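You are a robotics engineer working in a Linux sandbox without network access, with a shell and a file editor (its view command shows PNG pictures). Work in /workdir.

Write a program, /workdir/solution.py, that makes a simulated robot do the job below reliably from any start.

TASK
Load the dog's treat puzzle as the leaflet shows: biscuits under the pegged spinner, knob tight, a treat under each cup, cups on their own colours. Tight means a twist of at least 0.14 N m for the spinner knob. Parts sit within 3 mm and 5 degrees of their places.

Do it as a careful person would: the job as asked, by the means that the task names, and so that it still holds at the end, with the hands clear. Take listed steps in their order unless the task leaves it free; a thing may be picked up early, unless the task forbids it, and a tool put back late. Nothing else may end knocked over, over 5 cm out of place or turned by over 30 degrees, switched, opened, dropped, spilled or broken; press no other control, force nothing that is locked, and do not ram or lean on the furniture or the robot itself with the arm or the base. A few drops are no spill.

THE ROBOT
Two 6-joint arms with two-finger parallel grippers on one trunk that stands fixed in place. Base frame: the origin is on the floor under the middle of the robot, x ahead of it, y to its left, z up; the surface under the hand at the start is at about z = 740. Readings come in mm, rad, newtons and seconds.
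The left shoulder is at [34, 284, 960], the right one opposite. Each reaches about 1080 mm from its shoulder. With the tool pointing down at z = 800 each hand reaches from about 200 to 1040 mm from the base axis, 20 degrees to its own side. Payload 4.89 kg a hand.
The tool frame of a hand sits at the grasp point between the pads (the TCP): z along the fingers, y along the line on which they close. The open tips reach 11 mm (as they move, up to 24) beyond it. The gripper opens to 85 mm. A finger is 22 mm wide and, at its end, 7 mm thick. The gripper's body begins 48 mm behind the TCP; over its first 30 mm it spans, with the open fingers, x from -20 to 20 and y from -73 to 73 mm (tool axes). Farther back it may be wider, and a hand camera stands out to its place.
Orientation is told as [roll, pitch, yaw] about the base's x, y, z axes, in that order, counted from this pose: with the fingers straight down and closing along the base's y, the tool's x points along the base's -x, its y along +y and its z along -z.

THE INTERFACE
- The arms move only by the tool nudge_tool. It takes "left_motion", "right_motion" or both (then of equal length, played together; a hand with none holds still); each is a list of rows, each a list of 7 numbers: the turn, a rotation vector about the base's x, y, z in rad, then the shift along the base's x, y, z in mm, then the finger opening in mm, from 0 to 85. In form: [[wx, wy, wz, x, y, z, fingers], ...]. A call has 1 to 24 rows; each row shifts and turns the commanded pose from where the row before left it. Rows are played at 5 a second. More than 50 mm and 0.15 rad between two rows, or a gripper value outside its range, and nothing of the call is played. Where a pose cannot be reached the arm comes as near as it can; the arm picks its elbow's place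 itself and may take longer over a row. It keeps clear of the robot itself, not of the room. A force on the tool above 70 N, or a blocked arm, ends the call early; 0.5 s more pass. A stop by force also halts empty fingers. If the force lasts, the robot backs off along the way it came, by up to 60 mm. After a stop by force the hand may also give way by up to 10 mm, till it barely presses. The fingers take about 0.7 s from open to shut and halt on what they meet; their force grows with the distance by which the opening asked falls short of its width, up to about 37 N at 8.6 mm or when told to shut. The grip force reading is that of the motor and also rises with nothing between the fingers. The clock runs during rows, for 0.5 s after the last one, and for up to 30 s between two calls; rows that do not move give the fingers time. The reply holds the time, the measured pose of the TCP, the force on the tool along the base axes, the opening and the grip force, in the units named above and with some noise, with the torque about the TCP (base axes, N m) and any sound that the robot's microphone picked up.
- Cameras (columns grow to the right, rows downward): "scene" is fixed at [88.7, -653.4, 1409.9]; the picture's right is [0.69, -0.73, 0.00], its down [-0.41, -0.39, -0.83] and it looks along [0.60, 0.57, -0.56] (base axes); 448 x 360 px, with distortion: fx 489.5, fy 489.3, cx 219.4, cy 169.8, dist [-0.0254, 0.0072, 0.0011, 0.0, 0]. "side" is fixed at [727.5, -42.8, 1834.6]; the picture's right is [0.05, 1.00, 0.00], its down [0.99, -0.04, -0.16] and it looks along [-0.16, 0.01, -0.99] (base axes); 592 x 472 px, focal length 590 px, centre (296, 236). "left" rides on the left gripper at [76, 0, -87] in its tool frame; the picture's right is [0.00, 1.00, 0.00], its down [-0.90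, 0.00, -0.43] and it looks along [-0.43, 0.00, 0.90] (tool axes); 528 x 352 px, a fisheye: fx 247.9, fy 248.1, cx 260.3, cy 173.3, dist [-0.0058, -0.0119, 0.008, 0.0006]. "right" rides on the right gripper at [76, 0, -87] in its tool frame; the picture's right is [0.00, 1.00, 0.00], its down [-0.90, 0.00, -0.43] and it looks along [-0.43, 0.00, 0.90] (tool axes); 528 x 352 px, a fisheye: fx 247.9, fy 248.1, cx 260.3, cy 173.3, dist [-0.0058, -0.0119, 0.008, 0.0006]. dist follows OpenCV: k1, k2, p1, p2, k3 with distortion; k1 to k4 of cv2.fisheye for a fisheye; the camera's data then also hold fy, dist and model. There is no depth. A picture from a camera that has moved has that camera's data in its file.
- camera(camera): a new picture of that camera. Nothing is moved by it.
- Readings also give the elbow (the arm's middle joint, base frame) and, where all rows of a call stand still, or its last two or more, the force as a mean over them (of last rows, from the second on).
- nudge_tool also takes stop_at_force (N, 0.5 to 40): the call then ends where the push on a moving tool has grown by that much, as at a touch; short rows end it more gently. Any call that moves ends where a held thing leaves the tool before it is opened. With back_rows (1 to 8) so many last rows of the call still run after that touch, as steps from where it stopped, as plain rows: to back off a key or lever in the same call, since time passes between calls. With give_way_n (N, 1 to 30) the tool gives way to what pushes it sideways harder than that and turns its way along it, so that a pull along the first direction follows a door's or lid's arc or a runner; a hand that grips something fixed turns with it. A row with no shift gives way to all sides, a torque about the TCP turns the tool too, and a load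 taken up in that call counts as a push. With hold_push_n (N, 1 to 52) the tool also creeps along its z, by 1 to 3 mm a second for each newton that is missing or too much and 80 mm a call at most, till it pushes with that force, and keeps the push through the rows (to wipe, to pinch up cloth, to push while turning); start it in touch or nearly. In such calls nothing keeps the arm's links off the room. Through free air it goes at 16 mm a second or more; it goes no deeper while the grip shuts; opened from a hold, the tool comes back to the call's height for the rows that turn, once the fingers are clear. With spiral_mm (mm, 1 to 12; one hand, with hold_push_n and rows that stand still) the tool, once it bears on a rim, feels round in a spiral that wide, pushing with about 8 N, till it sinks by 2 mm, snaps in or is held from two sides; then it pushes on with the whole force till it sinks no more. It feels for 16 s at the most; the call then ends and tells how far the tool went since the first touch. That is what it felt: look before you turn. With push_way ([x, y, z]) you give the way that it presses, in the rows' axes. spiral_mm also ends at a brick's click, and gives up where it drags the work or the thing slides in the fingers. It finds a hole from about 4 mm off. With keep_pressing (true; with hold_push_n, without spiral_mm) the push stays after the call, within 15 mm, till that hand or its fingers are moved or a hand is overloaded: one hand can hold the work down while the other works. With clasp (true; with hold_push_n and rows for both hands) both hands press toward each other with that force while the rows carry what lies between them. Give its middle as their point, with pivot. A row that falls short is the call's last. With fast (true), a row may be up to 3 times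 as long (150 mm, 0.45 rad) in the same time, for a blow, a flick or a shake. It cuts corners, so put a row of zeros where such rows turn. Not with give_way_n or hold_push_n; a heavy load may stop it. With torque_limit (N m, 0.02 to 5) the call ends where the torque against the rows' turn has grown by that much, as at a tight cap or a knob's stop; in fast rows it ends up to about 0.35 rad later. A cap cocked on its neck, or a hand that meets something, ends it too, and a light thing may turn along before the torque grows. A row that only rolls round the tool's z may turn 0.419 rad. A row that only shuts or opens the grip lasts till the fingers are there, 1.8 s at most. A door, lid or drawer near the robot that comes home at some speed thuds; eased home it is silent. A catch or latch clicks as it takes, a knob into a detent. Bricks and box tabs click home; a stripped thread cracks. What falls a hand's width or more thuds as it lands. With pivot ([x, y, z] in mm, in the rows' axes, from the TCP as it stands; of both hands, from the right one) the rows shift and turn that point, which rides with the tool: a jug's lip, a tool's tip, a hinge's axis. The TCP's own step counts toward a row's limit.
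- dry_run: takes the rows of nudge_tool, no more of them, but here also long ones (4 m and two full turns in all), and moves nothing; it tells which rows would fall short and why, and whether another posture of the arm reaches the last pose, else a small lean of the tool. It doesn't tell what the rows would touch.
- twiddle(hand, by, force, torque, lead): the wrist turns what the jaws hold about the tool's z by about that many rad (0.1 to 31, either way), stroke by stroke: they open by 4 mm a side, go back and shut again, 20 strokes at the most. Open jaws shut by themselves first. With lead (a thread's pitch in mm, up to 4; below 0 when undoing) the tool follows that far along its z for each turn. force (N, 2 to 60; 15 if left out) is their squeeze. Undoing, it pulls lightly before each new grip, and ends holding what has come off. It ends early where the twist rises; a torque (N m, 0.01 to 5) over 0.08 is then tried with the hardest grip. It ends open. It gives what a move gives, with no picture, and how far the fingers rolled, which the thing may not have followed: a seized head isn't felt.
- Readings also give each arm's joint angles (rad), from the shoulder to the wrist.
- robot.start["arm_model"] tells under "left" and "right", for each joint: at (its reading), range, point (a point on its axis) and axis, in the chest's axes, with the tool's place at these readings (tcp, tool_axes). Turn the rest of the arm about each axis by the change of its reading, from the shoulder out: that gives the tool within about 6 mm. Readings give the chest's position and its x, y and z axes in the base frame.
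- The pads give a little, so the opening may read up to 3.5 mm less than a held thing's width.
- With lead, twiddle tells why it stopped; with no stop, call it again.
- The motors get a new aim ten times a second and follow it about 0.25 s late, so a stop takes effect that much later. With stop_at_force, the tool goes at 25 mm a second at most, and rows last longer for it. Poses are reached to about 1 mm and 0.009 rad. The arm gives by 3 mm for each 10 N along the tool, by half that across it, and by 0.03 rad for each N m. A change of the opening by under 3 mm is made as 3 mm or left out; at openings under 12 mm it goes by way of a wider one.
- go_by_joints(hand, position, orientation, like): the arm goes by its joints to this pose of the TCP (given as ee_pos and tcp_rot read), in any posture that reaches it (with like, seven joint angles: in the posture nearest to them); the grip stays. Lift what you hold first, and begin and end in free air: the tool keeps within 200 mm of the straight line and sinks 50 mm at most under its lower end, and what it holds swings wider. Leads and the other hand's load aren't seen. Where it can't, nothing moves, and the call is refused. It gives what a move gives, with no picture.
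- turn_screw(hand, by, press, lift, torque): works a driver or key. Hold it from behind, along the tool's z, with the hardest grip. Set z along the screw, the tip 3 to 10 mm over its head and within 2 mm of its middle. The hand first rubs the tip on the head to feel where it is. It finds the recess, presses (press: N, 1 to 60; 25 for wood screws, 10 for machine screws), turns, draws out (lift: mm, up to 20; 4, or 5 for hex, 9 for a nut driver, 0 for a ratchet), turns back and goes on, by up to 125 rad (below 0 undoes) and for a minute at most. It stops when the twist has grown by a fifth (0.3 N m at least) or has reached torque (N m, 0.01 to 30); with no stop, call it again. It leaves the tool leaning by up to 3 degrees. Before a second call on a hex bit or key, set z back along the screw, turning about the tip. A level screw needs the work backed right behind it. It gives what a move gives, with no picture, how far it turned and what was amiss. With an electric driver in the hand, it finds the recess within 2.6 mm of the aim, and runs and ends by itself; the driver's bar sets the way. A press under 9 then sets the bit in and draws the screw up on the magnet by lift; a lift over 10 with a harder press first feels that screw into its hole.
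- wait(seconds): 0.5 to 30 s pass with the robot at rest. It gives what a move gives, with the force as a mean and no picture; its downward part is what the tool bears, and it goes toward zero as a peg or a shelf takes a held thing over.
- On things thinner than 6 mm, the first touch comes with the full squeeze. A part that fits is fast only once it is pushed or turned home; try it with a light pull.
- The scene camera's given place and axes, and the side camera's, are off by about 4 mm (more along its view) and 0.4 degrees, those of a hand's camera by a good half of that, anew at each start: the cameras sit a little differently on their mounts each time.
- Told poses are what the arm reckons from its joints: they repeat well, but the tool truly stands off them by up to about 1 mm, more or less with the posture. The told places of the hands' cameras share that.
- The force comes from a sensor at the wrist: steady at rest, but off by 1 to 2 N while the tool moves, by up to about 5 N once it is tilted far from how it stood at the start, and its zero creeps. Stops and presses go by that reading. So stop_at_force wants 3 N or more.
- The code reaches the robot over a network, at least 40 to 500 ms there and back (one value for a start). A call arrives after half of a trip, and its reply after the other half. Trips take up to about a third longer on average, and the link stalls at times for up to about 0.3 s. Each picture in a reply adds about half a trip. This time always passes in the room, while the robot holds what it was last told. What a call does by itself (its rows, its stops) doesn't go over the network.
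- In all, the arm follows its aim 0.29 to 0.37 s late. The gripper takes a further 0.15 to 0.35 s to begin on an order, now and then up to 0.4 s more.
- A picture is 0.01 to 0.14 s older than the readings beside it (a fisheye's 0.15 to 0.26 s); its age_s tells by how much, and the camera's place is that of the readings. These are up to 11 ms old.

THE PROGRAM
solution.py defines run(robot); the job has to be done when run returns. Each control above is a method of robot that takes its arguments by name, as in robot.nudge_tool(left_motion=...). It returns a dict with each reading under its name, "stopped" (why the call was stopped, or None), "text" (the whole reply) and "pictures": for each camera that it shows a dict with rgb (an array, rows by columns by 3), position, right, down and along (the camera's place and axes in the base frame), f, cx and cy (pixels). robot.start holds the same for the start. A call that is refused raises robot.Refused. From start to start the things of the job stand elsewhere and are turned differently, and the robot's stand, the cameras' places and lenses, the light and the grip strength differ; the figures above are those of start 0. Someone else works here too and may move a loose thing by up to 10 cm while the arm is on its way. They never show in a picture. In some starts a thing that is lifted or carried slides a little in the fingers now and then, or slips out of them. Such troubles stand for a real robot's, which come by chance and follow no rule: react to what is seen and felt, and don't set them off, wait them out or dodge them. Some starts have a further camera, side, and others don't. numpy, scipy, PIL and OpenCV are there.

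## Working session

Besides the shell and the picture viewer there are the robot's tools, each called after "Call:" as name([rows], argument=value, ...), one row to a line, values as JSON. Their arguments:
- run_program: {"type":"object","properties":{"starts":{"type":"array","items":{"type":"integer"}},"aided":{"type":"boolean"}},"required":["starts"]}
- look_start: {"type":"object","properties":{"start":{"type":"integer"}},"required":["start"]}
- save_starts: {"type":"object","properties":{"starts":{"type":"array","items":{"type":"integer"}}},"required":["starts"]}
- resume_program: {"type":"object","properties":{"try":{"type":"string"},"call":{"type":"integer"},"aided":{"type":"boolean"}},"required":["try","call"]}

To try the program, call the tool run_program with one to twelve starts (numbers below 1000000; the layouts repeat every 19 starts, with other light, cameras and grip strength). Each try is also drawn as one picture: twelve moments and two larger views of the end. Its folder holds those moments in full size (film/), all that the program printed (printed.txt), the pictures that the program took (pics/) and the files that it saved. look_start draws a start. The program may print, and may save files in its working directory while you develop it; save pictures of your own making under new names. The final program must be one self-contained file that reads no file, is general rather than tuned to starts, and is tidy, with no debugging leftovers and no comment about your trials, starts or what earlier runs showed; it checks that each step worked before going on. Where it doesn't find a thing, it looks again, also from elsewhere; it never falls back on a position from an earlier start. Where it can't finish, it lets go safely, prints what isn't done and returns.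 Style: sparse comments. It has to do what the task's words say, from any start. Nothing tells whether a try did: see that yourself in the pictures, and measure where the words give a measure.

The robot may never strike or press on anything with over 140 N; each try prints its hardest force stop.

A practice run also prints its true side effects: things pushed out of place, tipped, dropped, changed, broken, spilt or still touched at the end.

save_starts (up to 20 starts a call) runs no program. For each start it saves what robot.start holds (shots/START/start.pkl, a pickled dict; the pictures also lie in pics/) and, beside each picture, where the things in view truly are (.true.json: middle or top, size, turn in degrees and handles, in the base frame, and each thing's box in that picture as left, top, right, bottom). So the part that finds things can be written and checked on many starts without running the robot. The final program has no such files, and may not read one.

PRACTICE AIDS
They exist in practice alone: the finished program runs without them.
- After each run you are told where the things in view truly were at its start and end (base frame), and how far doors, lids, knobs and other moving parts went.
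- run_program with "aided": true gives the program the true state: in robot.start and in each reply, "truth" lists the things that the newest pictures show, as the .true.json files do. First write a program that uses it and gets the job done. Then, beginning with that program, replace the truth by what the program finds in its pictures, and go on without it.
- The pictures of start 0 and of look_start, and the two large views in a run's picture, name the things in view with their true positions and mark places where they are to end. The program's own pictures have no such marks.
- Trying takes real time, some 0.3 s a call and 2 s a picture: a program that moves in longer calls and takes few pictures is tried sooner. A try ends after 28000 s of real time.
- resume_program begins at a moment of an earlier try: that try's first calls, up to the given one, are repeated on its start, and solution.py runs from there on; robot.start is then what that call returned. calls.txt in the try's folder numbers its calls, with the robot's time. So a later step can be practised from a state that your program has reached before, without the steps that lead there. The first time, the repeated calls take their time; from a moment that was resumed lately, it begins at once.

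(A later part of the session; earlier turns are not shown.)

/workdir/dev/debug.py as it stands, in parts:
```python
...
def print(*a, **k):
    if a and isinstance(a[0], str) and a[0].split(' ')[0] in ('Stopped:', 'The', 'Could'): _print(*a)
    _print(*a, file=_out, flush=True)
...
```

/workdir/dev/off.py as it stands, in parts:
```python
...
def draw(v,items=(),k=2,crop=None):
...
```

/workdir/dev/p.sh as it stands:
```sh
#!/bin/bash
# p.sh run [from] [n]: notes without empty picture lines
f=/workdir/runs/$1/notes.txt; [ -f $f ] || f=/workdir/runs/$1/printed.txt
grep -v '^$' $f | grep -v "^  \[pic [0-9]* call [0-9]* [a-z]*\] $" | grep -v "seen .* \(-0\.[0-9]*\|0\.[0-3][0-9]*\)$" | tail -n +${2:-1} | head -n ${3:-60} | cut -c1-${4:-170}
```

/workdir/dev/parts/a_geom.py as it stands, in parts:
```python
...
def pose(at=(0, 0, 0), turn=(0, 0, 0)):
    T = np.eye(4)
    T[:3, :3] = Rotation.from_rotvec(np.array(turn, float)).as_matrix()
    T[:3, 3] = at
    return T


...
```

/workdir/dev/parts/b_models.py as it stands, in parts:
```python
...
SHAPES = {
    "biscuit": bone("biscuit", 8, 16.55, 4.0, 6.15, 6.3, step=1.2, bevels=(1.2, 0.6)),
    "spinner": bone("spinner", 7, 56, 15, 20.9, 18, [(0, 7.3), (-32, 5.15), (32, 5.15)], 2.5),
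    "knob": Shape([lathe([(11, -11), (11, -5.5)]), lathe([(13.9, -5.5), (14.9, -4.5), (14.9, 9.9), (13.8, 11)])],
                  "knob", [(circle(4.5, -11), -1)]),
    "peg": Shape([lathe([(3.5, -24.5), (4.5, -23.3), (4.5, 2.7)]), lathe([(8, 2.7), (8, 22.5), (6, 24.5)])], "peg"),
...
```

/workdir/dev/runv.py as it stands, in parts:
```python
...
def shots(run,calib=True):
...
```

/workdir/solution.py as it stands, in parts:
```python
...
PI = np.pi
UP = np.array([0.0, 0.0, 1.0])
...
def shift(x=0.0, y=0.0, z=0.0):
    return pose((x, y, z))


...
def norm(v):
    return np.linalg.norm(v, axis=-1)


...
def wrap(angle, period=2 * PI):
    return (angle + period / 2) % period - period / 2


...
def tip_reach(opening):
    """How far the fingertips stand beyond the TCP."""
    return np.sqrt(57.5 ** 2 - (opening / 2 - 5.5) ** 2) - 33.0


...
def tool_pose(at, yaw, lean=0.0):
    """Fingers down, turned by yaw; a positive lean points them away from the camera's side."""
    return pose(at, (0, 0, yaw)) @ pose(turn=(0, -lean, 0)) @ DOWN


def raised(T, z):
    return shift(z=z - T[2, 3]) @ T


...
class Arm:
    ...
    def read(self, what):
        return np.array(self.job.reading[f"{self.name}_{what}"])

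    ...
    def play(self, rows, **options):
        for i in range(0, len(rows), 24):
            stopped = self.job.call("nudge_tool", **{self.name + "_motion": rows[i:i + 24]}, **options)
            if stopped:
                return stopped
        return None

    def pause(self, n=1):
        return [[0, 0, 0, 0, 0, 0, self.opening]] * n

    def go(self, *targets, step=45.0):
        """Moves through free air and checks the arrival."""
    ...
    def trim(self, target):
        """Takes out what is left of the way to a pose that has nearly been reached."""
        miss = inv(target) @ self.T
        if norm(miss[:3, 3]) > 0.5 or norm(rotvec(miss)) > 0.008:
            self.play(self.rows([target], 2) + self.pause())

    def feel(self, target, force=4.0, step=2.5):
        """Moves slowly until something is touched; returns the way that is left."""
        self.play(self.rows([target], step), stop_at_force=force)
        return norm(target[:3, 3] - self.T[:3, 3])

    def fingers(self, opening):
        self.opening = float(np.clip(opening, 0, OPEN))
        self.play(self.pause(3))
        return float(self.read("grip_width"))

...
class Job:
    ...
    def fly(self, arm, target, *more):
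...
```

```bash
cd /workdir/dev; ls ../runs/018_start28; grep -h "^squeeze" ../runs/018_*/notes.txt | awk '{print $2,$3,$4}' | sort -n | uniq -c | awk '{printf "%s/%s/%s ", $2,$3,$4}' | cut -c1-2200; echo; for s in 19 20 21 22 24 25 27 28 29 34 35 37; do echo "$s: $(grep -h '^grip' ../runs/018_start$s/notes.txt | awk '{printf "%s %s %s; ", substr($2,1,3),$3,$NF}' | cut -c1-190)"; done; cat > t29.py <<'E'
from runv import *
sc,out,cams=shots('018_start28')
S=[s for s in out if s.i in (41,43,64,66,68)]+[s for s in out if 60<=s.i<=72]
print([s.i for s in S])
T=pose((651,182.5,756),(0,0,np.radians(-70)))
cv2.imwrite('/workdir/v/a.png',np.hstack([draw(s.v,[(SHAPES['biscuit'],T)],k=4,crop=150) for s in S[:5]]))
E
python t29.py
```

```text
calls.txt
film
film.png
log.pkl
notes.txt
pics
printed.txt
solution.py
0.9/19.1/1.2 0.9/19.1/1.3 0.9/19.2/0.8 0.9/19.2/2.2 0.9/19.4/1.7 0.9/19.5/0.1 0.9/19.5/0.5 0.9/19.5/0.8 0.9/19.5/1.0 0.9/19.5/1.1 0.9/19.5/1.3 0.9/19.5/1.7 0.9/19.5/1.8 0.9/19.5/1.9 0.9/19.5/2.1 0.9/19.6/0.7 0.9/19.6/1.3 0.9/19.6/1.4 0.9/19.6/1.7 0.9/19.6/1.9 0.9/19.6/2.0 0.9/19.6/2.2 0.9/19.6/2.6 0.9/19.6/2.7 0.9/20.0/0.5 0.9/20.2/1.2 0.9/45.1/0.0 0.9/45.1/0.1 0.9/45.1/0.2 0.9/45.4/1.9 0.9/45.4/2.3 0.9/45.5/1.8 0.9/45.5/2.0 0.9/45.6/1.8 0.9/45.6/2.0 0.9/45.6/2.7 0.9/45.7/2.4 0.9/45.9/0.9 0.9/45.9/1.3 0.9/46.0/1.2 0.9/46.0/1.4 0.9/46.0/1.8 0.9/46.0/1.9 0.9/46.0/2.1 0.9/46.0/2.5 0.9/46.1/0.9 0.9/46.1/1.0 0.9/46.1/1.2 0.9/46.1/1.3 1.4/18.9/1.7 1.4/19.1/2.3 1.4/19.1/2.5 1.4/19.2/2.6 1.4/19.2/2.7 1.4/19.4/2.4 1.4/19.5/2.4 1.4/19.5/2.7 1.4/19.6/1.7 1.4/19.6/2.5 1.4/25.3/1.8 1.4/44.0/0.1 1.4/44.3/0.0 1.4/44.3/0.1 1.4/44.3/0.2 1.4/45.4/2.2 1.4/45.4/2.3 1.4/45.7/1.2 1.4/47.3/0.2 1.4/54.3/0.0 1.9/43.5/0.1 1.9/44.0/0.0 1.9/44.0/0.1 1.9/44.3/0.0 1.9/44.3/0.1 1.9/45.4/2.8 2.5/43.1/0.0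 2.5/43.1/0.1 2.5/43.1/0.2 2.5/43.2/0.0 2.5/43.2/0.1 2.5/43.2/0.2 2.5/43.5/0.0 3.1/42.4/0.0 3.1/42.4/0.1 3.1/42.4/0.2 3.1/43.1/0.0 3.1/43.1/0.1 3.1/43.1/2.2 

19: bis 45.6 2.7; bis 45.6 2.0; spi 36.1 27.0; kno 29.1 21.7; peg 16.0 21.7; tre 19.6 2.6; tre 19.6 2.2; tre 19.6 2.2; blu 41.2 21.8; ora 41.2 22.5; red 41.2 21.5; 
20: bis 45.4 2.3; bis 45.4 2.2; spi 35.8 18.9; spi 35.8 18.6; kno 30.1 19.1; peg 16.0 18.3; tre 19.5 2.1; tre 19.5 2.4; tre 19.2 2.6; blu 41.3 18.3; ora 40.6 17.9; red 40.6 18.1; 
21: bis 45.7 2.4; bis 45.4 2.8; spi 36.0 19.2; kno 29.2 18.2; peg 15.8 18.1; tre 19.4 2.4; tre 19.4 1.7; tre 19.1 2.3; blu 40.7 17.8; ora 40.3 17.8; red 40.7 18.1; 
22: bis 45.5 1.8; bis 46.0 1.4; spi 35.9 23.9; kno 29.9 26.0; peg 16.1 23.2; tre 19.5 1.9; tre 19.5 1.9; tre 19.5 1.3; blu 41.1 22.8; blu 41.1 22.2; ora 40.8 18.5; red 40.8 19.2; 
24: bis 46.0 2.5; bis 46.0 2.1; spi 35.9 18.5; kno 30.0 17.6; kno 30.0 18.0; 
25: bis 45.4 2.3; bis 46.1 1.3; spi 35.8 23.3; kno 30.1 26.1; peg 15.7 23.5; tre 19.2 2.2; tre 19.5 2.7; tre 25.3 1.8; tre 18.9 1.7; tre 19.5 1.7; tre 19.5 1.8; tre 19.2 2.7; blu 41.3 23.1; ora 
27: bis 45.4 1.9; 
28: bis 42.4 0.0; bis 42.4 0.0; bis 45.9 1.3; bis 42.4 0.0; bis 42.4 0.2; bis 42.4 0.2; bis 42.4 0.1; bis 42.4 0.1; bis 42.4 0.1; bis 42.4 0.1; bis 42.4 0.1; bis 42.4 0.0; 
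29: bis 46.0 2.1; bis 45.5 2.0; spi 36.1 22.0; kno 29.9 18.0; peg 16.1 18.0; tre 19.6 2.2; tre 19.6 1.4; tre 19.6 1.7; blu 41.1 17.7; ora 40.5 17.3; red 41.1 17.5; 
34: bis 46.0 1.8; bis 46.0 1.9; spi 36.1 21.6; kno 29.9 18.2; peg 16.1 17.5; tre 19.6 1.3; tre 19.6 2.0; tre 19.6 2.0; tre 19.6 2.5; blu 41.6 18.1; ora 40.5 18.4; red 41.1 18.2; 
35: bis 45.6 1.8; bis 46.0 1.8; bis 46.0 1.8; spi 36.0 25.7; kno 29.6 20.3; kno 30.0 22.5; peg 16.0 20.3; tre 19.6 1.7; tre 19.6 1.9; tre 19.6 2.7; blu 40.4 15.5; ora 41.2 20.7; red 40.4 16.2; 
37: bis 46.0 1.4; bis 43.1 0.1; bis 43.1 0.0; bis 43.1 2.2; spi 36.1 30.2; kno 29.3 24.9; peg 16.1 22.6; tre 19.1 1.3; tre 19.1 2.5; tre 19.6 1.3; blu 41.1 22.7; ora 40.5 18.0; red 41.1 22.0; 
[41, 43, 64, 66, 68, 60, 62, 64, 66, 68]
```

View /workdir/v/a.png

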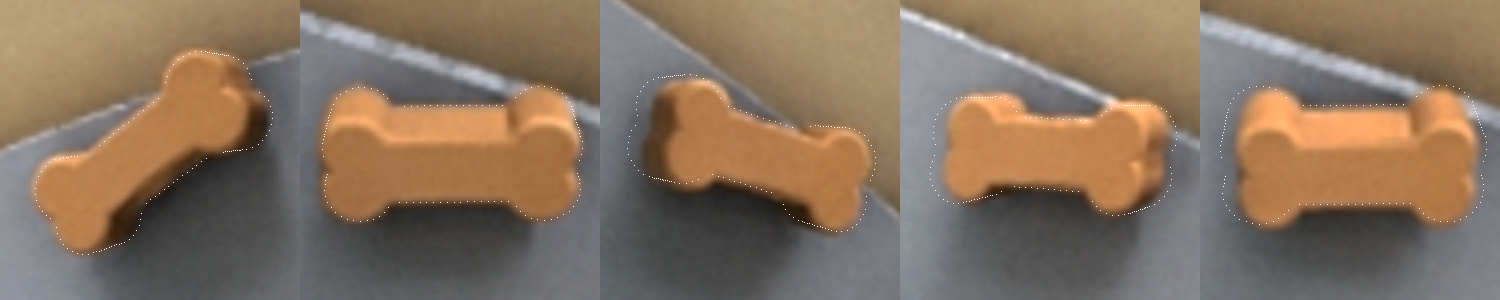

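```bash
cd /workdir; f() { dev/p.sh $1 1 900 140 | grep -v "^  seen\|^base\|^seated\|^off"; }; f 018_start25 | grep -B9 -A0 "has slid" | grep -v "^pregrasp\|^--" | head -36; echo ------; f 018_start20 | grep -B6 -A7 "has slid"; echo -----; f 018_start37 | grep -B9 -m1 "not between"; f 018_start34 | grep -B4 -A4 "has moved"
```

```text
move treat right 3.92 direct 20 True [ 0.    0.   24.32] [ 0.  0. -1.]
squeeze 0.9 19.5 0.1
   call nudge_tool stopped in row 3 (right hand): the held thing left the tool; the commanded pose is now the measured one
squeeze 1.4 25.3 1.8
grip treat 25.3 [0.19 0.43 0.09] 1.8
  [pic 61 call 220 right] treat [760, 39, 815] y156 t0
hold treat 0.69 [ 0.12 -0.03  0.02] [-0. -0.  0.] 0.9
wide treat 0.94 [-1.04 -0.15  2.11] [ 0.   -6.94  0.05]
Trying again: the treat has slid in the fingers
  [pic 64 call 229 right] treat [675, -146, 756] y158 t0
move treat right 4.48 direct 20 True [ 0.    0.   24.32] [ 0.  0. -1.]
squeeze 0.9 19.2 0.8
squeeze 1.4 18.9 1.7
grip treat 18.9 [-0.03 -0.31  0.39] 1.7
  [pic 69 call 247 right] treat [760, 40, 814] y115 t1
hold treat 0.6 [-0.41  0.11  0.01] [-0. -0.  0.] 2.5
wide treat 0.93 [-1.43  0.07  2.5 ] [-0.02 -9.85 -0.01]
Trying again: the treat has slid in the fingers
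wide treat 0.9 [-0.89  0.33  1.16] [-0.09  3.49 -0.09]
  [pic 72 call 256 right] treat [675, -146, 756] y117 t0
move treat right 4.04 direct 20 True [ 0.    0.   24.32] [ 0.  0. -1.]
squeeze 0.9 19.5 1.7
grip treat 19.5 [-0.78 -0.44  0.69] 1.7
  [pic 77 call 272 right] treat [760, 40, 815] y74 t0
hold treat 0.49 [-0.74  0.09 -0.01] [-0. -0.  0.] 1.2
wide treat 0.88 [-2.78  0.18  4.61] [-0.01 -8.84 -0.02]
Trying again: the treat has slid in the fingers
wide treat 0.96 [-0.97 -0.    0.7 ] [-0.    8.   -0.01]
  [pic 80 call 281 right] treat [674, -145, 756] y73 t0
move treat right 4.28 direct 20 True [ 0.    0.   24.32] [ 0.  0. -1.]
squeeze 0.9 19.5 1.8
grip treat 19.5 [-0.32 -0.45 -0.51] 1.8
  [pic 85 call 296 right] treat [761, 40, 815] y67 t0
hold treat 0.47 [-1.68 -0.09 -0.01] [ 0. -0. -0.] 2.1
wide treat 0.9 [-3.36  0.05  3.69] [ -0.01 -10.22   0.02]
Trying again: the treat has slid in the fingers
------
move spinner left 2.28 direct 36 True [ 0.    0.   18.12] [ 0.  0. -1.]
pregrasp spinner 0.93 [0.3  0.23 0.  ] 0.1
grip spinner 35.8 [0.13 0.22 0.49] 18.9
  [pic 34 call 118 left] spinner [776, 126, 808] y92 t0
hold spinner 0.24 [-0.33 -0.28  0.25] [-0.   -0.12  0.09] 18.9
wide spinner 0.93 [-0.17  0.06  6.04] [-0.03  0.2  -0.04]
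Trying again: the spinner has slid in the fingers
hold spinner 0.92 [-0.07  0.01  0.01] [-0.   -0.01  0.01] 18.9
wide spinner 0.92 [-0.07  0.02  0.02] [-0.02 -0.01 -0.01]
  [pic 36 call 121 left] spinner [842, 421, 779] y-165 t0
hold spinner 0.94 [0.15 0.23 0.09] [ 0.06 -0.18  0.03] 19.5
wide spinner 0.94 [0.15 0.22 0.11] [ 0.06 -0.17  0.04]
  [pic 37 call 127 left] spinner [843, 421, 755] y-165 t0
move spinner left 2.68 direct 36 True [ 0.    0.   18.12] [ 0.  0. -1.]
-----
move biscuit left 7.33 direct 45.7 True [ 0.    3.71 24.54] [-0.   -0.15 -0.99]
pregrasp biscuit 0.93 [-0.15 -0.24 -0.  ] -0.07
squeeze 0.9 46.0 1.2
   call nudge_tool stopped in row 3 (left hand): the held thing left the tool; the commanded pose is now the measured one
squeeze 1.4 47.3 0.2
squeeze 1.9 44.0 0.0
squeeze 2.5 43.1 0.0
squeeze 3.1 43.1 0.1
grip biscuit 43.1 [ 0.11 -0.21 -0.82] 0.1
Trying again: the biscuit is not between the fingers
  [pic 33 call 110 left] spinner [840, 50, 783] y90 t0
move knob left 1.67 direct 29.8 True [ 0.    0.   18.73] [ 0.  0. -1.]
  [pic 37 call 118 left] knob [934, 217, 759] y58 t0
pregrasp knob 0.0 [0. 0. 0.] 0.0
Trying again: the knob has moved
move knob left 2.09 direct 29.8 True [ 0.    0.   18.73] [ 0.  0. -1.]
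pregrasp knob 0.88 [-0.24 -0.56 -0.  ] 0.11
grip knob 29.9 [-0.89 -0.01  0.29] 18.2
  [pic 45 call 141 left] knob [794, -10, 819] y-43 t0
```

```bash
cd /workdir/dev; cat > exp3.py <<'E'

def run(robot):
    job = Job(robot)
    truth = robot.start['truth']
    others = [np.array(t['centre']) for t in truth if 'centre' in t and 'mat' not in t['name']]
    for kind, W in (('biscuit', 45.7), ('treat', 20.0)):
      for t in [t for t in truth if t['name'].split()[-1] == kind and t['tilt'] == 0 and t['centre'][0] < 900 and t['centre'][2] > 755]:
        at = np.array(t['centre'], float)
        if sorted(norm(at - o) for o in others)[1] < 62: continue
        arm = job.arms[0 if at[1] > 0 else 1]
        yaw = wrap(np.radians(t['yaw']) + PI / 2, PI) if kind == 'biscuit' else 0
        G = tool_pose(at + UP * ((1.5 if kind == 'biscuit' else 0.5) + tip_reach(W)), yaw)
        arm.opening = W + 13
        arm.go(raised(arm.T, 1000), raised(G, 1000), shift(z=30) @ G)
        if arm.feel(G, 4) < 2:
            arm.trim(G); bad = False
            print(kind, at, arm.name)
            arm.fingers(W + 2.6)
            for over, under in ((2.6, 0.5), (2.6, 0.9), (8, 0.9), (2.6, 1.15), (8, 1.15), (8, 1.4), (2.6, 1.4)):
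                o = []
                for k in range(9):
                    w0 = arm.fingers(W + over); t0 = job.reading['clock']
                    w = arm.fingers(W - under); s = job.reading['stopped']
                    o.append(f"{w - W:.1f}/{arm.read('grasp_force')}")
                    if s or w > W + 1.2:
                        o.append(f"!! from {w0} dt {job.reading['clock'] - t0:.1f} {bool(s)}")
                        for _ in range(3):
                            arm.play(arm.pause(1)); o.append(f"({arm.read('grip_width') - W:.1f}/{arm.read('grasp_force')})")
                        bad = True; break
                print(' ', over, under, ' '.join(o))
                if bad: break
            arm.fingers(W + 8)
        arm.go(shift(z=60) @ G, raised(G, 1000))
        job.fly(arm, tool_pose((480, arm.side * 500, 1000), 0))
E
cat parts/*.py exp3.py debug.py > ../solution.py
```

```text
(no output)
```

Call:
run_program(starts=[25,28,37,21], aided=true)

```text
start 25: the program ran to its end; ended at 991 s after 564 calls; force stops 0; side effects: none; picture: runs/019_start25/film.png
truly, at the start (base frame, mm): treat puzzle base middle [789.0, 68.0, 775.0], turned -90.0 degrees; bone biscuit middle [734.0, 442.0, 756.0], turned 25.0 degrees; bone biscuit middle [808.0, 253.0, 756.0], turned -29.0 degrees; bone spinner middle [900.0, 384.0, 755.0], turned -136.0 degrees; lock peg middle [750.0, -119.0, 772.0], turned 140.0 degrees; round treat middle [867.0, -292.0, 756.0], turned 135.0 degrees; red paw cup middle [919.0, -248.0, 766.0], turned -6.0 degrees; round treat middle [658.0, -88.0, 756.0], turned 114.0 degrees; orange paw cup middle [804.0, -128.0, 766.0], turned 79.0 degrees; round treat middle [805.0, -242.0, 756.0],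 turned -42.0 degrees; blue paw cup middle [620.0, 87.0, 763.0], turned 80.0 degrees; spinner knob middle [673.0, 391.0, 759.0], turned 32.0 degrees; grey feeding mat middle [779.0, 68.0, 754.0], turned -90.0 degrees
truly, at the end (base frame, mm): treat puzzle base middle [789.0, 68.0, 775.0], turned -90.0 degrees; bone biscuit middle [734.0, 442.0, 756.0], turned 25.0 degrees; bone biscuit middle [876.0, 255.0, 756.0], turned -26.0 degrees; bone spinner middle [900.0, 384.0, 755.0], turned -136.0 degrees; lock peg middle [750.0, -119.0, 772.0], turned 140.0 degrees; round treat middle [867.0, -292.0, 756.0], turned 135.0 degrees; red paw cup middle [919.0, -248.0, 766.0], turned -6.0 degrees; round treat middle [658.0, -87.0, 756.0], turned 114.0 degrees; orange paw cup middle [804.0, -128.0, 766.0], turned 79.0 degrees; round treat middle [805.0, -241.0, 756.0], turned -41.0 degrees; blue paw cup middle [620.0, 87.0, 763.0], turned 80.0 degrees; spinner knob middle [673.0, 391.0, 759.0], turned 32.0 degrees
calls 564 pics 0

start 28: the program ran to its end; ended at 611 s after 403 calls; force stops 0; side effects: puzzle biscuit0 broken; picture: runs/019_start28/film.png
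truly, at the start (base frame, mm): treat puzzle base middle [797.0, 26.0, 775.0], turned -89.0 degrees; bone biscuit middle [652.0, 182.0, 756.0], turned -70.0 degrees; bone biscuit middle [630.0, 251.0, 753.0], turned -125.0 degrees; bone spinner middle [774.0, 347.0, 755.0], turned 156.0 degrees; lock peg middle [654.0, -22.0, 772.0], turned -41.0 degrees; round treat middle [825.0, -240.0, 756.0], turned 110.0 degrees; red paw cup middle [654.0, -295.0, 766.0], turned 56.0 degrees; round treat middle [854.0, -303.0, 756.0], turned -23.0 degrees; orange paw cup middle [925.0, -239.0, 766.0], turned -54.0 degrees; round treat middle [732.0, -165.0, 756.0], turned 77.0 degrees; blue paw cup middle [634.0, 30.0, 764.0], turned 11.0 degrees; spinner knob middle [729.0, 242.0, 759.0], turned -129.0 degrees; grey feeding mat middle [787.0, 26.0, 754.0], turned -89.0 degrees
truly, at the end (base frame, mm): treat puzzle base middle [797.0, 26.0, 775.0], turned -89.0 degrees; bone biscuit middle [652.0, 182.0, 756.0], turned -70.0 degrees; bone biscuit middle [630.0, 251.0, 753.0], turned -125.0 degrees; bone spinner middle [774.0, 347.0, 755.0], turned 156.0 degrees; lock peg middle [654.0, -22.0, 772.0], turned -41.0 degrees; round treat middle [825.0, -239.0, 756.0], turned 109.0 degrees; red paw cup middle [654.0, -295.0, 766.0], turned 56.0 degrees; round treat middle [854.0, -303.0, 756.0], turned -23.0 degrees; orange paw cup middle [925.0, -239.0, 766.0], turned -54.0 degrees; round treat middle [731.0, -164.0, 756.0], turned 79.0 degrees; blue paw cup middle [634.0, 30.0, 764.0], turned 11.0 degrees; spinner knob middle [729.0, 242.0, 759.0], turned -129.0 degrees
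calls 403 pics 0

start 37: the program ran to its end; ended at 195 s after 132 calls; force stops 0; side effects: none; picture: runs/019_start37/film.png
truly, at the start (base frame, mm): treat puzzle base middle [840.0, -40.0, 775.0], turned -90.0 degrees; bone biscuit middle [973.0, -64.0, 756.0], turned 103.0 degrees; bone biscuit middle [756.0, 282.0, 756.0], turned 66.0 degrees; bone spinner middle [890.0, 285.0, 755.0], turned -120.0 degrees; lock peg middle [792.0, -414.0, 772.0], turned 124.0 degrees; round treat middle [675.0, -304.0, 748.0], turned 105.0 degrees; red paw cup middle [844.0, -397.0, 766.0], turned -100.0 degrees; round treat middle [674.0, -169.0, 751.0], turned -53.0 degrees; orange paw cup middle [689.0, -110.0, 766.0], turned -90.0 degrees; round treat middle [956.0, -282.0, 756.0], turned -147.0 degrees; blue paw cup middle [788.0, -295.0, 766.0], turned 171.0 degrees; spinner knob middle [809.0, 139.0, 759.0], turned 14.0 degrees; grey feeding mat middle [830.0, -40.0, 754.0], turned -90.0 degrees
truly, at the end (base frame, mm): treat puzzle base middle [840.0, -40.0, 775.0], turned -90.0 degrees; bone biscuit middle [973.0, -64.0, 756.0], turned 103.0 degrees; bone biscuit middle [756.0, 283.0, 756.0], turned 66.0 degrees; bone spinner middle [890.0, 285.0, 755.0], turned -120.0 degrees; lock peg middle [792.0, -414.0, 772.0], turned 124.0 degrees; round treat middle [675.0, -304.0, 748.0], turned 105.0 degrees; red paw cup middle [844.0, -397.0, 766.0], turned -100.0 degrees; round treat middle [674.0, -169.0, 751.0], turned -53.0 degrees; orange paw cup middle [689.0, -110.0, 766.0], turned -90.0 degrees; round treat middle [956.0, -282.0, 756.0], turned -147.0 degrees; blue paw cup middle [788.0, -295.0, 766.0], turned 171.0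 degrees; spinner knob middle [809.0, 139.0, 759.0], turned 14.0 degrees
calls 132 pics 0

start 21: the program ran to its end; ended at 851 s after 504 calls; force stops 0; side effects: none; picture: runs/019_start21/film.png
truly, at the start (base frame, mm): treat puzzle base middle [698.0, 93.0, 775.0], turned 90.0 degrees; bone biscuit middle [821.0, 324.0, 756.0], turned -133.0 degrees; bone biscuit middle [580.0, 283.0, 756.0], turned 115.0 degrees; bone spinner middle [728.0, 333.0, 755.0], turned -91.0 degrees; lock peg middle [798.0, -224.0, 772.0], turned 74.0 degrees; round treat middle [820.0, 118.0, 756.0], turned 29.0 degrees; red paw cup middle [720.0, -180.0, 766.0], turned -160.0 degrees; round treat middle [531.0, -230.0, 756.0], turned 171.0 degrees; orange paw cup middle [701.0, -93.0, 766.0], turned 97.0 degrees; round treat middle [648.0, -116.0, 756.0], turned -55.0 degrees; blue paw cup middle [755.0, -302.0, 766.0], turned -142.0 degrees; spinner knob middle [567.0, 80.0, 759.0], turned -153.0 degrees; grey feeding mat middle [679.0, 71.0, 754.0], turned -91.0 degrees; treat puzzle leaflet middle [951.0, 47.0, 873.0], turned -89.0 degrees
truly, at the end (base frame, mm): treat puzzle base middle [698.0, 93.0, 775.0], turned 90.0 degrees; bone biscuit middle [821.0, 325.0, 756.0], turned -133.0 degrees; bone biscuit middle [641.0, 361.0, 756.0], turned 110.0 degrees; bone spinner middle [728.0, 333.0, 755.0], turned -91.0 degrees; lock peg middle [798.0, -224.0, 772.0], turned 74.0 degrees; round treat middle [820.0, 118.0, 756.0], turned 29.0 degrees; red paw cup middle [720.0, -180.0, 766.0], turned -160.0 degrees; round treat middle [531.0, -230.0, 756.0], turned 169.0 degrees; orange paw cup middle [701.0, -93.0, 766.0], turned 97.0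 degrees; round treat middle [648.0, -116.0, 756.0], turned -55.0 degrees; blue paw cup middle [755.0, -302.0, 766.0], turned -142.0 degrees; spinner knob middle [567.0, 80.0, 759.0], turned -153.0 degrees
calls 504 pics 0
```

```bash
cd /workdir/runs; python - <<'E'
import re,numpy as np
for s in (25,28,37,21):
    for l in open(f'019_start{s}/notes.txt'):
        l=l.rstrip()
        if 'call' in l: continue
        if not l.startswith('  '): print(); print(s,l,end=': '); continue
        p=l.split(); head=l.split('!!')[0]; v=np.array([[float(x) for x in t.split('/')] for t in head.split()[2:]])
        print(f"[{p[0]},{p[1]}] w{v[:,0].min():.1f}..{v[:,0].max():.1f} f{v[:,1].min()}..{v[:,1].max()}",end=' ')
        if '!!' in l: print('\n     ',l,end='')
E
```

```text
25 biscuit [734. 442. 756.] left: [2.6,0.5] w-0.3..0.4 f0.2..2.5 [2.6,0.9] w-0.3..0.4 f1.0..3.7 [8,0.9] w-0.3..0.4 f0.8..3.5 [2.6,1.15] w-0.3..-0.3 f3.3..4.1 [8,1.15] w-0.3..-0.3 f3.2..4.4 [8,1.4] w-0.3..-0.3 f3.6..4.2 [2.6,1.4] w-0.3..-0.3 f3.6..4.0 
25 biscuit [808. 253. 756.] left: [2.6,0.5] w-0.6..-0.6 f0.0..0.2 [2.6,0.9] w-0.6..-0.6 f0.0..0.1 [8,0.9] w-0.6..-0.6 f0.0..0.1 [2.6,1.15] w-1.2..-1.2 f0.0..0.3 [8,1.15] w-1.2..-1.2 f0.0..0.2 [8,1.4] w-1.2..-1.2 f0.0..0.1 [2.6,1.4] w-1.2..-1.2 f0.0..0.2 
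25 treat [ 867. -292.  756.] right: [2.6,0.5] w-0.5..-0.2 f0.0..1.7 [2.6,0.9] w-0.5..-0.2 f0.2..2.8 [8,0.9] w-0.5..-0.2 f0.2..1.9 [2.6,1.15] w-1.1..-0.5 f0.4..2.4 
        2.6 1.15 -0.5/1.0 -0.5/2.4 -0.5/0.8 -0.5/2.0 -1.1/0.4 !! from 22.4 dt 2.1 True (-1.1/0.0) (-1.1/0.2) (-1.1/0.1)
25 treat [658. -88. 756.] right: [2.6,0.5] w-0.5..-0.2 f0.0..1.3 [2.6,0.9] w-0.5..-0.2 f0.4..2.4 [8,0.9] w-0.5..-0.2 f0.1..2.2 [2.6,1.15] w-0.5..-0.5 f0.9..2.8 [8,1.15] w-0.5..-0.5 f0.4..2.9 [8,1.4] w-1.1..-0.5 f0.1..3.4 
        8 1.4 -0.5/3.4 -1.1/0.1 !! from 28.2 dt 2.4 True (-1.1/0.1) (-1.1/0.0) (-1.1/0.1)
25 treat [ 805. -242.  756.] right: [2.6,0.5] w-0.5..-0.2 f0.0..1.3 [2.6,0.9] w-0.5..-0.2 f0.4..2.3 [8,0.9] w-0.5..-0.2 f0.5..2.4 [2.6,1.15] w-0.5..-0.5 f0.8..2.7 [8,1.15] w-0.5..-0.5 f0.7..2.6 [8,1.4] w-0.5..-0.5 f1.1..3.2 [2.6,1.4] w-0.8..-0.8 f0.1..0.1 
        2.6 1.4 -0.8/0.1 !! from 23.0 dt 2.3 True (-0.8/0.4) (-0.8/0.1) (-0.8/0.3)
28 biscuit [652. 182. 756.] left: [2.6,0.5] w-0.1..0.2 f0.1..2.4 [2.6,0.9] w-0.1..0.2 f1.0..3.7 [8,0.9] w-0.9..0.2 f0.0..3.1 
        8 0.9 -0.1/2.9 0.2/1.5 -0.1/3.1 -0.9/0.0 !! from 53.2 dt 2.0 True (-0.9/0.1) (-0.9/0.1) (-0.9/0.1)
28 treat [ 825. -240.  756.] right: [2.6,0.5] w-0.3..0.0 f0.0..1.1 [2.6,0.9] w-0.3..0.0 f0.4..2.4 [8,0.9] w-0.3..0.0 f0.5..3.1 [2.6,1.15] w-0.3..-0.3 f0.8..3.5 [8,1.15] w-0.3..-0.3 f1.2..3.5 [8,1.4] w-0.8..-0.3 f1.6..4.1 
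        8 1.4 -0.3/2.5 -0.3/4.1 -0.3/1.6 -0.3/3.2 -0.3/3.4 -0.8/2.5 !! from 28.1 dt 2.0 True (-0.8/2.4) (-0.8/1.9) (-0.8/2.1)
28 treat [ 854. -303.  756.] right: [2.6,0.5] w-0.3..0.0 f0.1..1.4 [2.6,0.9] w-0.3..0.0 f0.4..2.6 [8,0.9] w-0.3..0.0 f0.2..2.5 [2.6,1.15] w-0.3..-0.3 f1.0..3.1 [8,1.15] w-0.3..-0.3 f1.2..3.4 [8,1.4] w-0.3..5.1 f1.1..3.6 
        8 1.4 -0.3/2.8 -0.3/3.6 5.1/1.1 !! from 28.1 dt 2.1 True (-1.1/1.5) (-1.1/1.6) (-1.1/2.0)
28 treat [ 732. -165.  756.] right: [2.6,0.5] w-0.3..-0.3 f0.0..0.1 [2.6,0.9] w-0.8..-0.3 f0.1..2.4 [8,0.9] w-0.3..-0.3 f0.0..0.9 [2.6,1.15] w-0.8..-0.3 f0.6..2.8 [8,1.15] w-0.8..-0.3 f0.5..2.7 [8,1.4] w-0.8..-0.3 f0.9..3.2 [2.6,1.4] w-0.8..-0.8 f1.1..3.1 
37 biscuit [756. 282. 756.] left: [2.6,0.5] w-0.2..0.3 f0.1..2.7 [2.6,0.9] w-0.2..0.3 f1.0..3.2 [8,0.9] w-0.2..0.3 f0.9..3.8 [2.6,1.15] w-0.2..-0.2 f3.3..4.0 [8,1.15] w-0.2..-0.2 f3.0..3.9 [8,1.4] w-0.2..-0.2 f3.3..4.0 [2.6,1.4] w-0.2..-0.2 f3.5..4.4 
21 biscuit [821. 324. 756.] left: [2.6,0.5] w0.4..0.4 f0.8..2.4 [2.6,0.9] w0.0..0.4 f1.0..3.1 [8,0.9] w0.0..0.4 f0.8..3.0 [2.6,1.15] w0.0..0.0 f2.8..3.5 [8,1.15] w0.0..0.0 f2.8..3.8 [8,1.4] w0.0..0.0 f2.4..3.3 [2.6,1.4] w0.0..0.0 f2.8..3.5 
21 biscuit [580. 283. 756.] left: [2.6,0.5] w0.0..0.0 f0.0..0.2 [2.6,0.9] w0.0..0.0 f0.0..0.2 [8,0.9] w0.0..0.0 f0.0..0.2 [2.6,1.15] w-1.4..-1.4 f0.0..0.2 [8,1.15] w-1.4..-1.4 f0.0..0.2 [8,1.4] w-1.4..-1.4 f0.0..0.1 [2.6,1.4] w-1.4..-1.4 f0.0..0.2 
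21 treat [820. 118. 756.] left: [2.6,0.5] w-0.6..0.2 f0.0..0.7 [2.6,0.9] w-0.6..0.2 f0.0..1.8 [8,0.9] w-0.6..0.2 f0.2..2.0 [2.6,1.15] w-0.6..-0.6 f0.3..2.6 [8,1.15] w-0.6..-0.6 f0.3..2.5 [8,1.4] w-0.9..0.5 f1.8..2.4 
        8 1.4 -0.6/2.4 -0.9/2.4 0.5/1.8 !! from 28.1 dt 1.8 True (-1.6/0.0) (-1.6/0.3) (-1.6/0.4)
21 treat [ 531. -230.  756.] right: [2.6,0.5] w-0.6..-0.6 f0.0..1.4 [2.6,0.9] w-0.9..-0.6 f0.0..1.8 [8,0.9] w-0.6..-0.6 f0.0..0.1 [2.6,1.15] w-0.9..-0.6 f0.5..2.0 [8,1.15] w-0.9..-0.6 f0.0..2.4 [8,1.4] w-0.9..-0.6 f0.6..2.9 [2.6,1.4] w-0.9..-0.6 f0.6..2.2 
```

```bash
cd /workdir/runs; for s in 19 20 21 22 24 25 27 28 29 34 35 37; do echo "$s: $(grep -E '^off biscuit|^ease biscuit' 018_start$s/notes.txt | head -8| sed -e 's/^ease biscuit \(\[[^]]*\]\).*/ | e\1/' -e 's/off biscuit//; s/ 0.0$//' | tr -s ' ' | tr '\n' ' ')"; done; echo; for k in treat blue orange red peg spinner knob; do echo "$k: $(grep -h "^off $k" 018_start*/notes.txt | tr -d '[]' | awk '{printf "%.1f/%.0f ", sqrt($3*$3+$4*$4), $5}' | cut -c1-300)"; done; grep -h "^paw" 018_start*/notes.txt | awk '{printf "%s/%.0f ", $2,$3}'; echo; grep -h -B1 "^ease" 018_start*/notes.txt | grep "^base" | tr -d '[]' | awk '{printf "%.2f:%.1f ", $2, sqrt($3*$3+$4*$4)}'
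```

```text
19:  | e[-0.03 0.13 0.17]  [ 0.25 -0.39] 5.27  [-0.51 0.7 ] 3.45  [ 0.33 -0.28] 0.4  | e[-0.01 -0.58 0.32]  [-2.41 0.54] -2.96  [-0.29 0.5 ] -0.32 
20:  | e[ 0.29 0.22 -0.42]  [-2.95 -0.04] -0.15  [-0.8 -0.32] -0.07  | e[-0.5 -0.02 -0.39]  [ 1.23 -2.28] 0.03  [ 0.24 -0.33] 0.16 
21:  | e[ 0.22 -0.41 0. ]  [-2.33 0.26] 0.36  [ 0.12 -0.31] 0.34  | e[-0.37 0.17 0.04]  [ 1.78 -2.42] -0.05  [ 0.15 -0.16] 0.04 
22:  | e[ 0.03 -0.45 1.04]  [-0.61 -0.77] 0.17  | e[-0.29 0.34 -0.2 ]  [-0.8 -0.06] 4.73  [0.03 0.46] 1.75 
24:  | e[-0.1 -0.46 0.37]  [0.39 0.08] 0.09  | e[0.11 0.03 0.03]  [-0.83 0.12] -1.45 
25:  | e[-0.01 0.07 0.28]  [1.44 0.8 ] -0.95  | e[-0.46 -0.02 1.12]  [1.08 1.33] -1.5 
27:  | e[-0.5 -0.03 -0.1 ]  [-1.53 -2.16] 3.12  [-1.14 -1.58] 2.9  [-1.14 -1.7 ] 2.97  [-1.35 -1.82] 2.85  [-1.2 -1.39] 3.0  [-1.26 -1.39] 2.99  [-1.26 -1.36] 2.82 
28:  | e[-0.62 0.29 -0.29]  [-1.1 -0.28] -0.99 
29:  | e[-0.28 0.13 -0.03]  [-2.35 2.13] 1.36  [-0.53 -0.05] 0.61  | e[ 0.4 -0.16 -0.22]  [0.36 0.46] -2.99 
34:  | e[-0.11 -0.44 -0.04]  [ 2.61 -0.8 ] 0.23  [0.45 0.42] 0.03  | e[ 0.39 -0.26 0.02]  [-1.49 -0.29] -0.31 
35:  | e[-0.02 -0.09 -0.03]  [-0.73 0.71] 0.6  | e[-0.45 0.41 -0.41]  [-0.5 0.39] -1.01 
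37:  | e[-0.3 1.22 0.35]  [-0.71 0.26] -7.81  [-0.01 -0.53] -2.03  | e[-0.7 0.19 0.13]  [1.09 1.13] -3.4  [-0.02 -0.28] -0.21 

treat: 1.3/-0 1.3/-5 0.2/23 2.2/10 1.3/-0 0.5/-1 0.3/27 1.0/-1 1.8/-1 1.5/-8 0.2/1 1.1/5 0.9/-4 1.5/15 0.4/4 1.6/4 1.6/-2 0.5/2 0.9/5 2.3/28 0.7/-7 0.8/5 2.0/5 2.1/4 1.8/6 1.0/-7 0.4/-2 
blue: 0.6/4 0.3/0 0.9/-1 0.4/1 0.5/1 0.8/0 0.6/-0 0.4/0 0.7/0 
orange: 0.5/-0 1.1/-0 0.6/1 0.4/-1 1.3/0 0.2/-0 0.6/-0 0.3/-0 0.3/-0 
red: 0.7/1 1.0/-0 0.9/1 1.0/-0 1.0/-1 0.9/1 0.9/-1 1.0/0 0.4/0 
peg: 0.4/-2 0.3/11 1.0/20 0.4/12 0.7/16 1.0/-15 0.5/7 0.4/11 0.4/-6 
spinner: 0.5/0 0.8/0 0.2/-0 0.6/0 0.6/0 0.7/-0 0.6/-0 0.5/0 0.5/0 0.9/0 
knob: 0.5/6 0.3/-11 0.1/-2 0.2/-2 0.1/-9 0.2/20 0.2/-2 0.4/-3 0.3/14 
0.98/2 0.97/-0 0.98/-1 0.98/0 0.98/-1 0.98/1 0.97/1 0.98/-1 0.97/-1 0.99/-0 0.98/1 0.98/-0 0.96/1 0.97/0 0.97/-1 0.98/1 0.99/0 0.99/-1 0.99/-0 0.97/-0 0.99/0 0.99/1 0.98/0 0.99/0 0.98/-0 0.98/-0 0.99/0 0.99/1 
0.88:0.3 0.86:0.7 0.91:0.4 0.91:0.1 0.93:0.9 0.90:0.8 0.94:0.8 0.92:0.4 0.87:0.7 0.88:0.5 0.88:0.7 0.90:0.7 0.90:0.3 0.92:0.5 0.91:0.7 0.94:0.7 0.96:1.2 0.95:0.8 0.95:1.5 0.98:1.9 0.90:0.3 0.88:0.6 0.90:0.5 0.88:0.5 0.91:0.4 0.88:0.4 0.92:0.5 0.93:0.6 0.91:0.5 0.91:0.4 0.87:0.3 0.91:0.4 0.95:0.3 0.89:0.5 0.90:0.9 0.91:1.0 0.96:0.5 0.94:0.4 0.89:0.3 0.90:0.9 0.94:0.4 0.89:0.6 0.86:0.9 0.92:0.5 0.92:0.9 0.90:0.5 0.92:0.2 0.93:0.5 0.93:0.1 0.89:0.4 0.87:0.5 0.87:1.0 0.90:0.2 0.90:0.3 0.87:0.5 0.86:0.4 0.95:0.8 0.89:0.3 0.90:0.3 0.94:0.4 0.94:0.4 0.94:0.2 0.93:0.9 0.92:0.9 0.93:0.7 0.94:0.4 0.88:0.4 0.97:0.4 0.83:0.3 0.90:0.7 0.94:0.3 0.89:0.5 0.90:0.2 0.91:0.3 0.96:0.2 0.93:0.2 0.92:0.8 0.91:0.4 0.88:0.2 0.87:0.9 0.93:0.2 0.90:1.7 0.92:0.1 0.90:0.6 0.93:0.2 0.92:0.1 0.92:0.2 0.94:0.7 0.91:1.0 0.91:1.3 0.95:1.0 0.87:0.4 0.95:0.7 0.94:0.8 0.96:0.4 0.92:0.2 0.94:0.8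 0.95:0.4 
```

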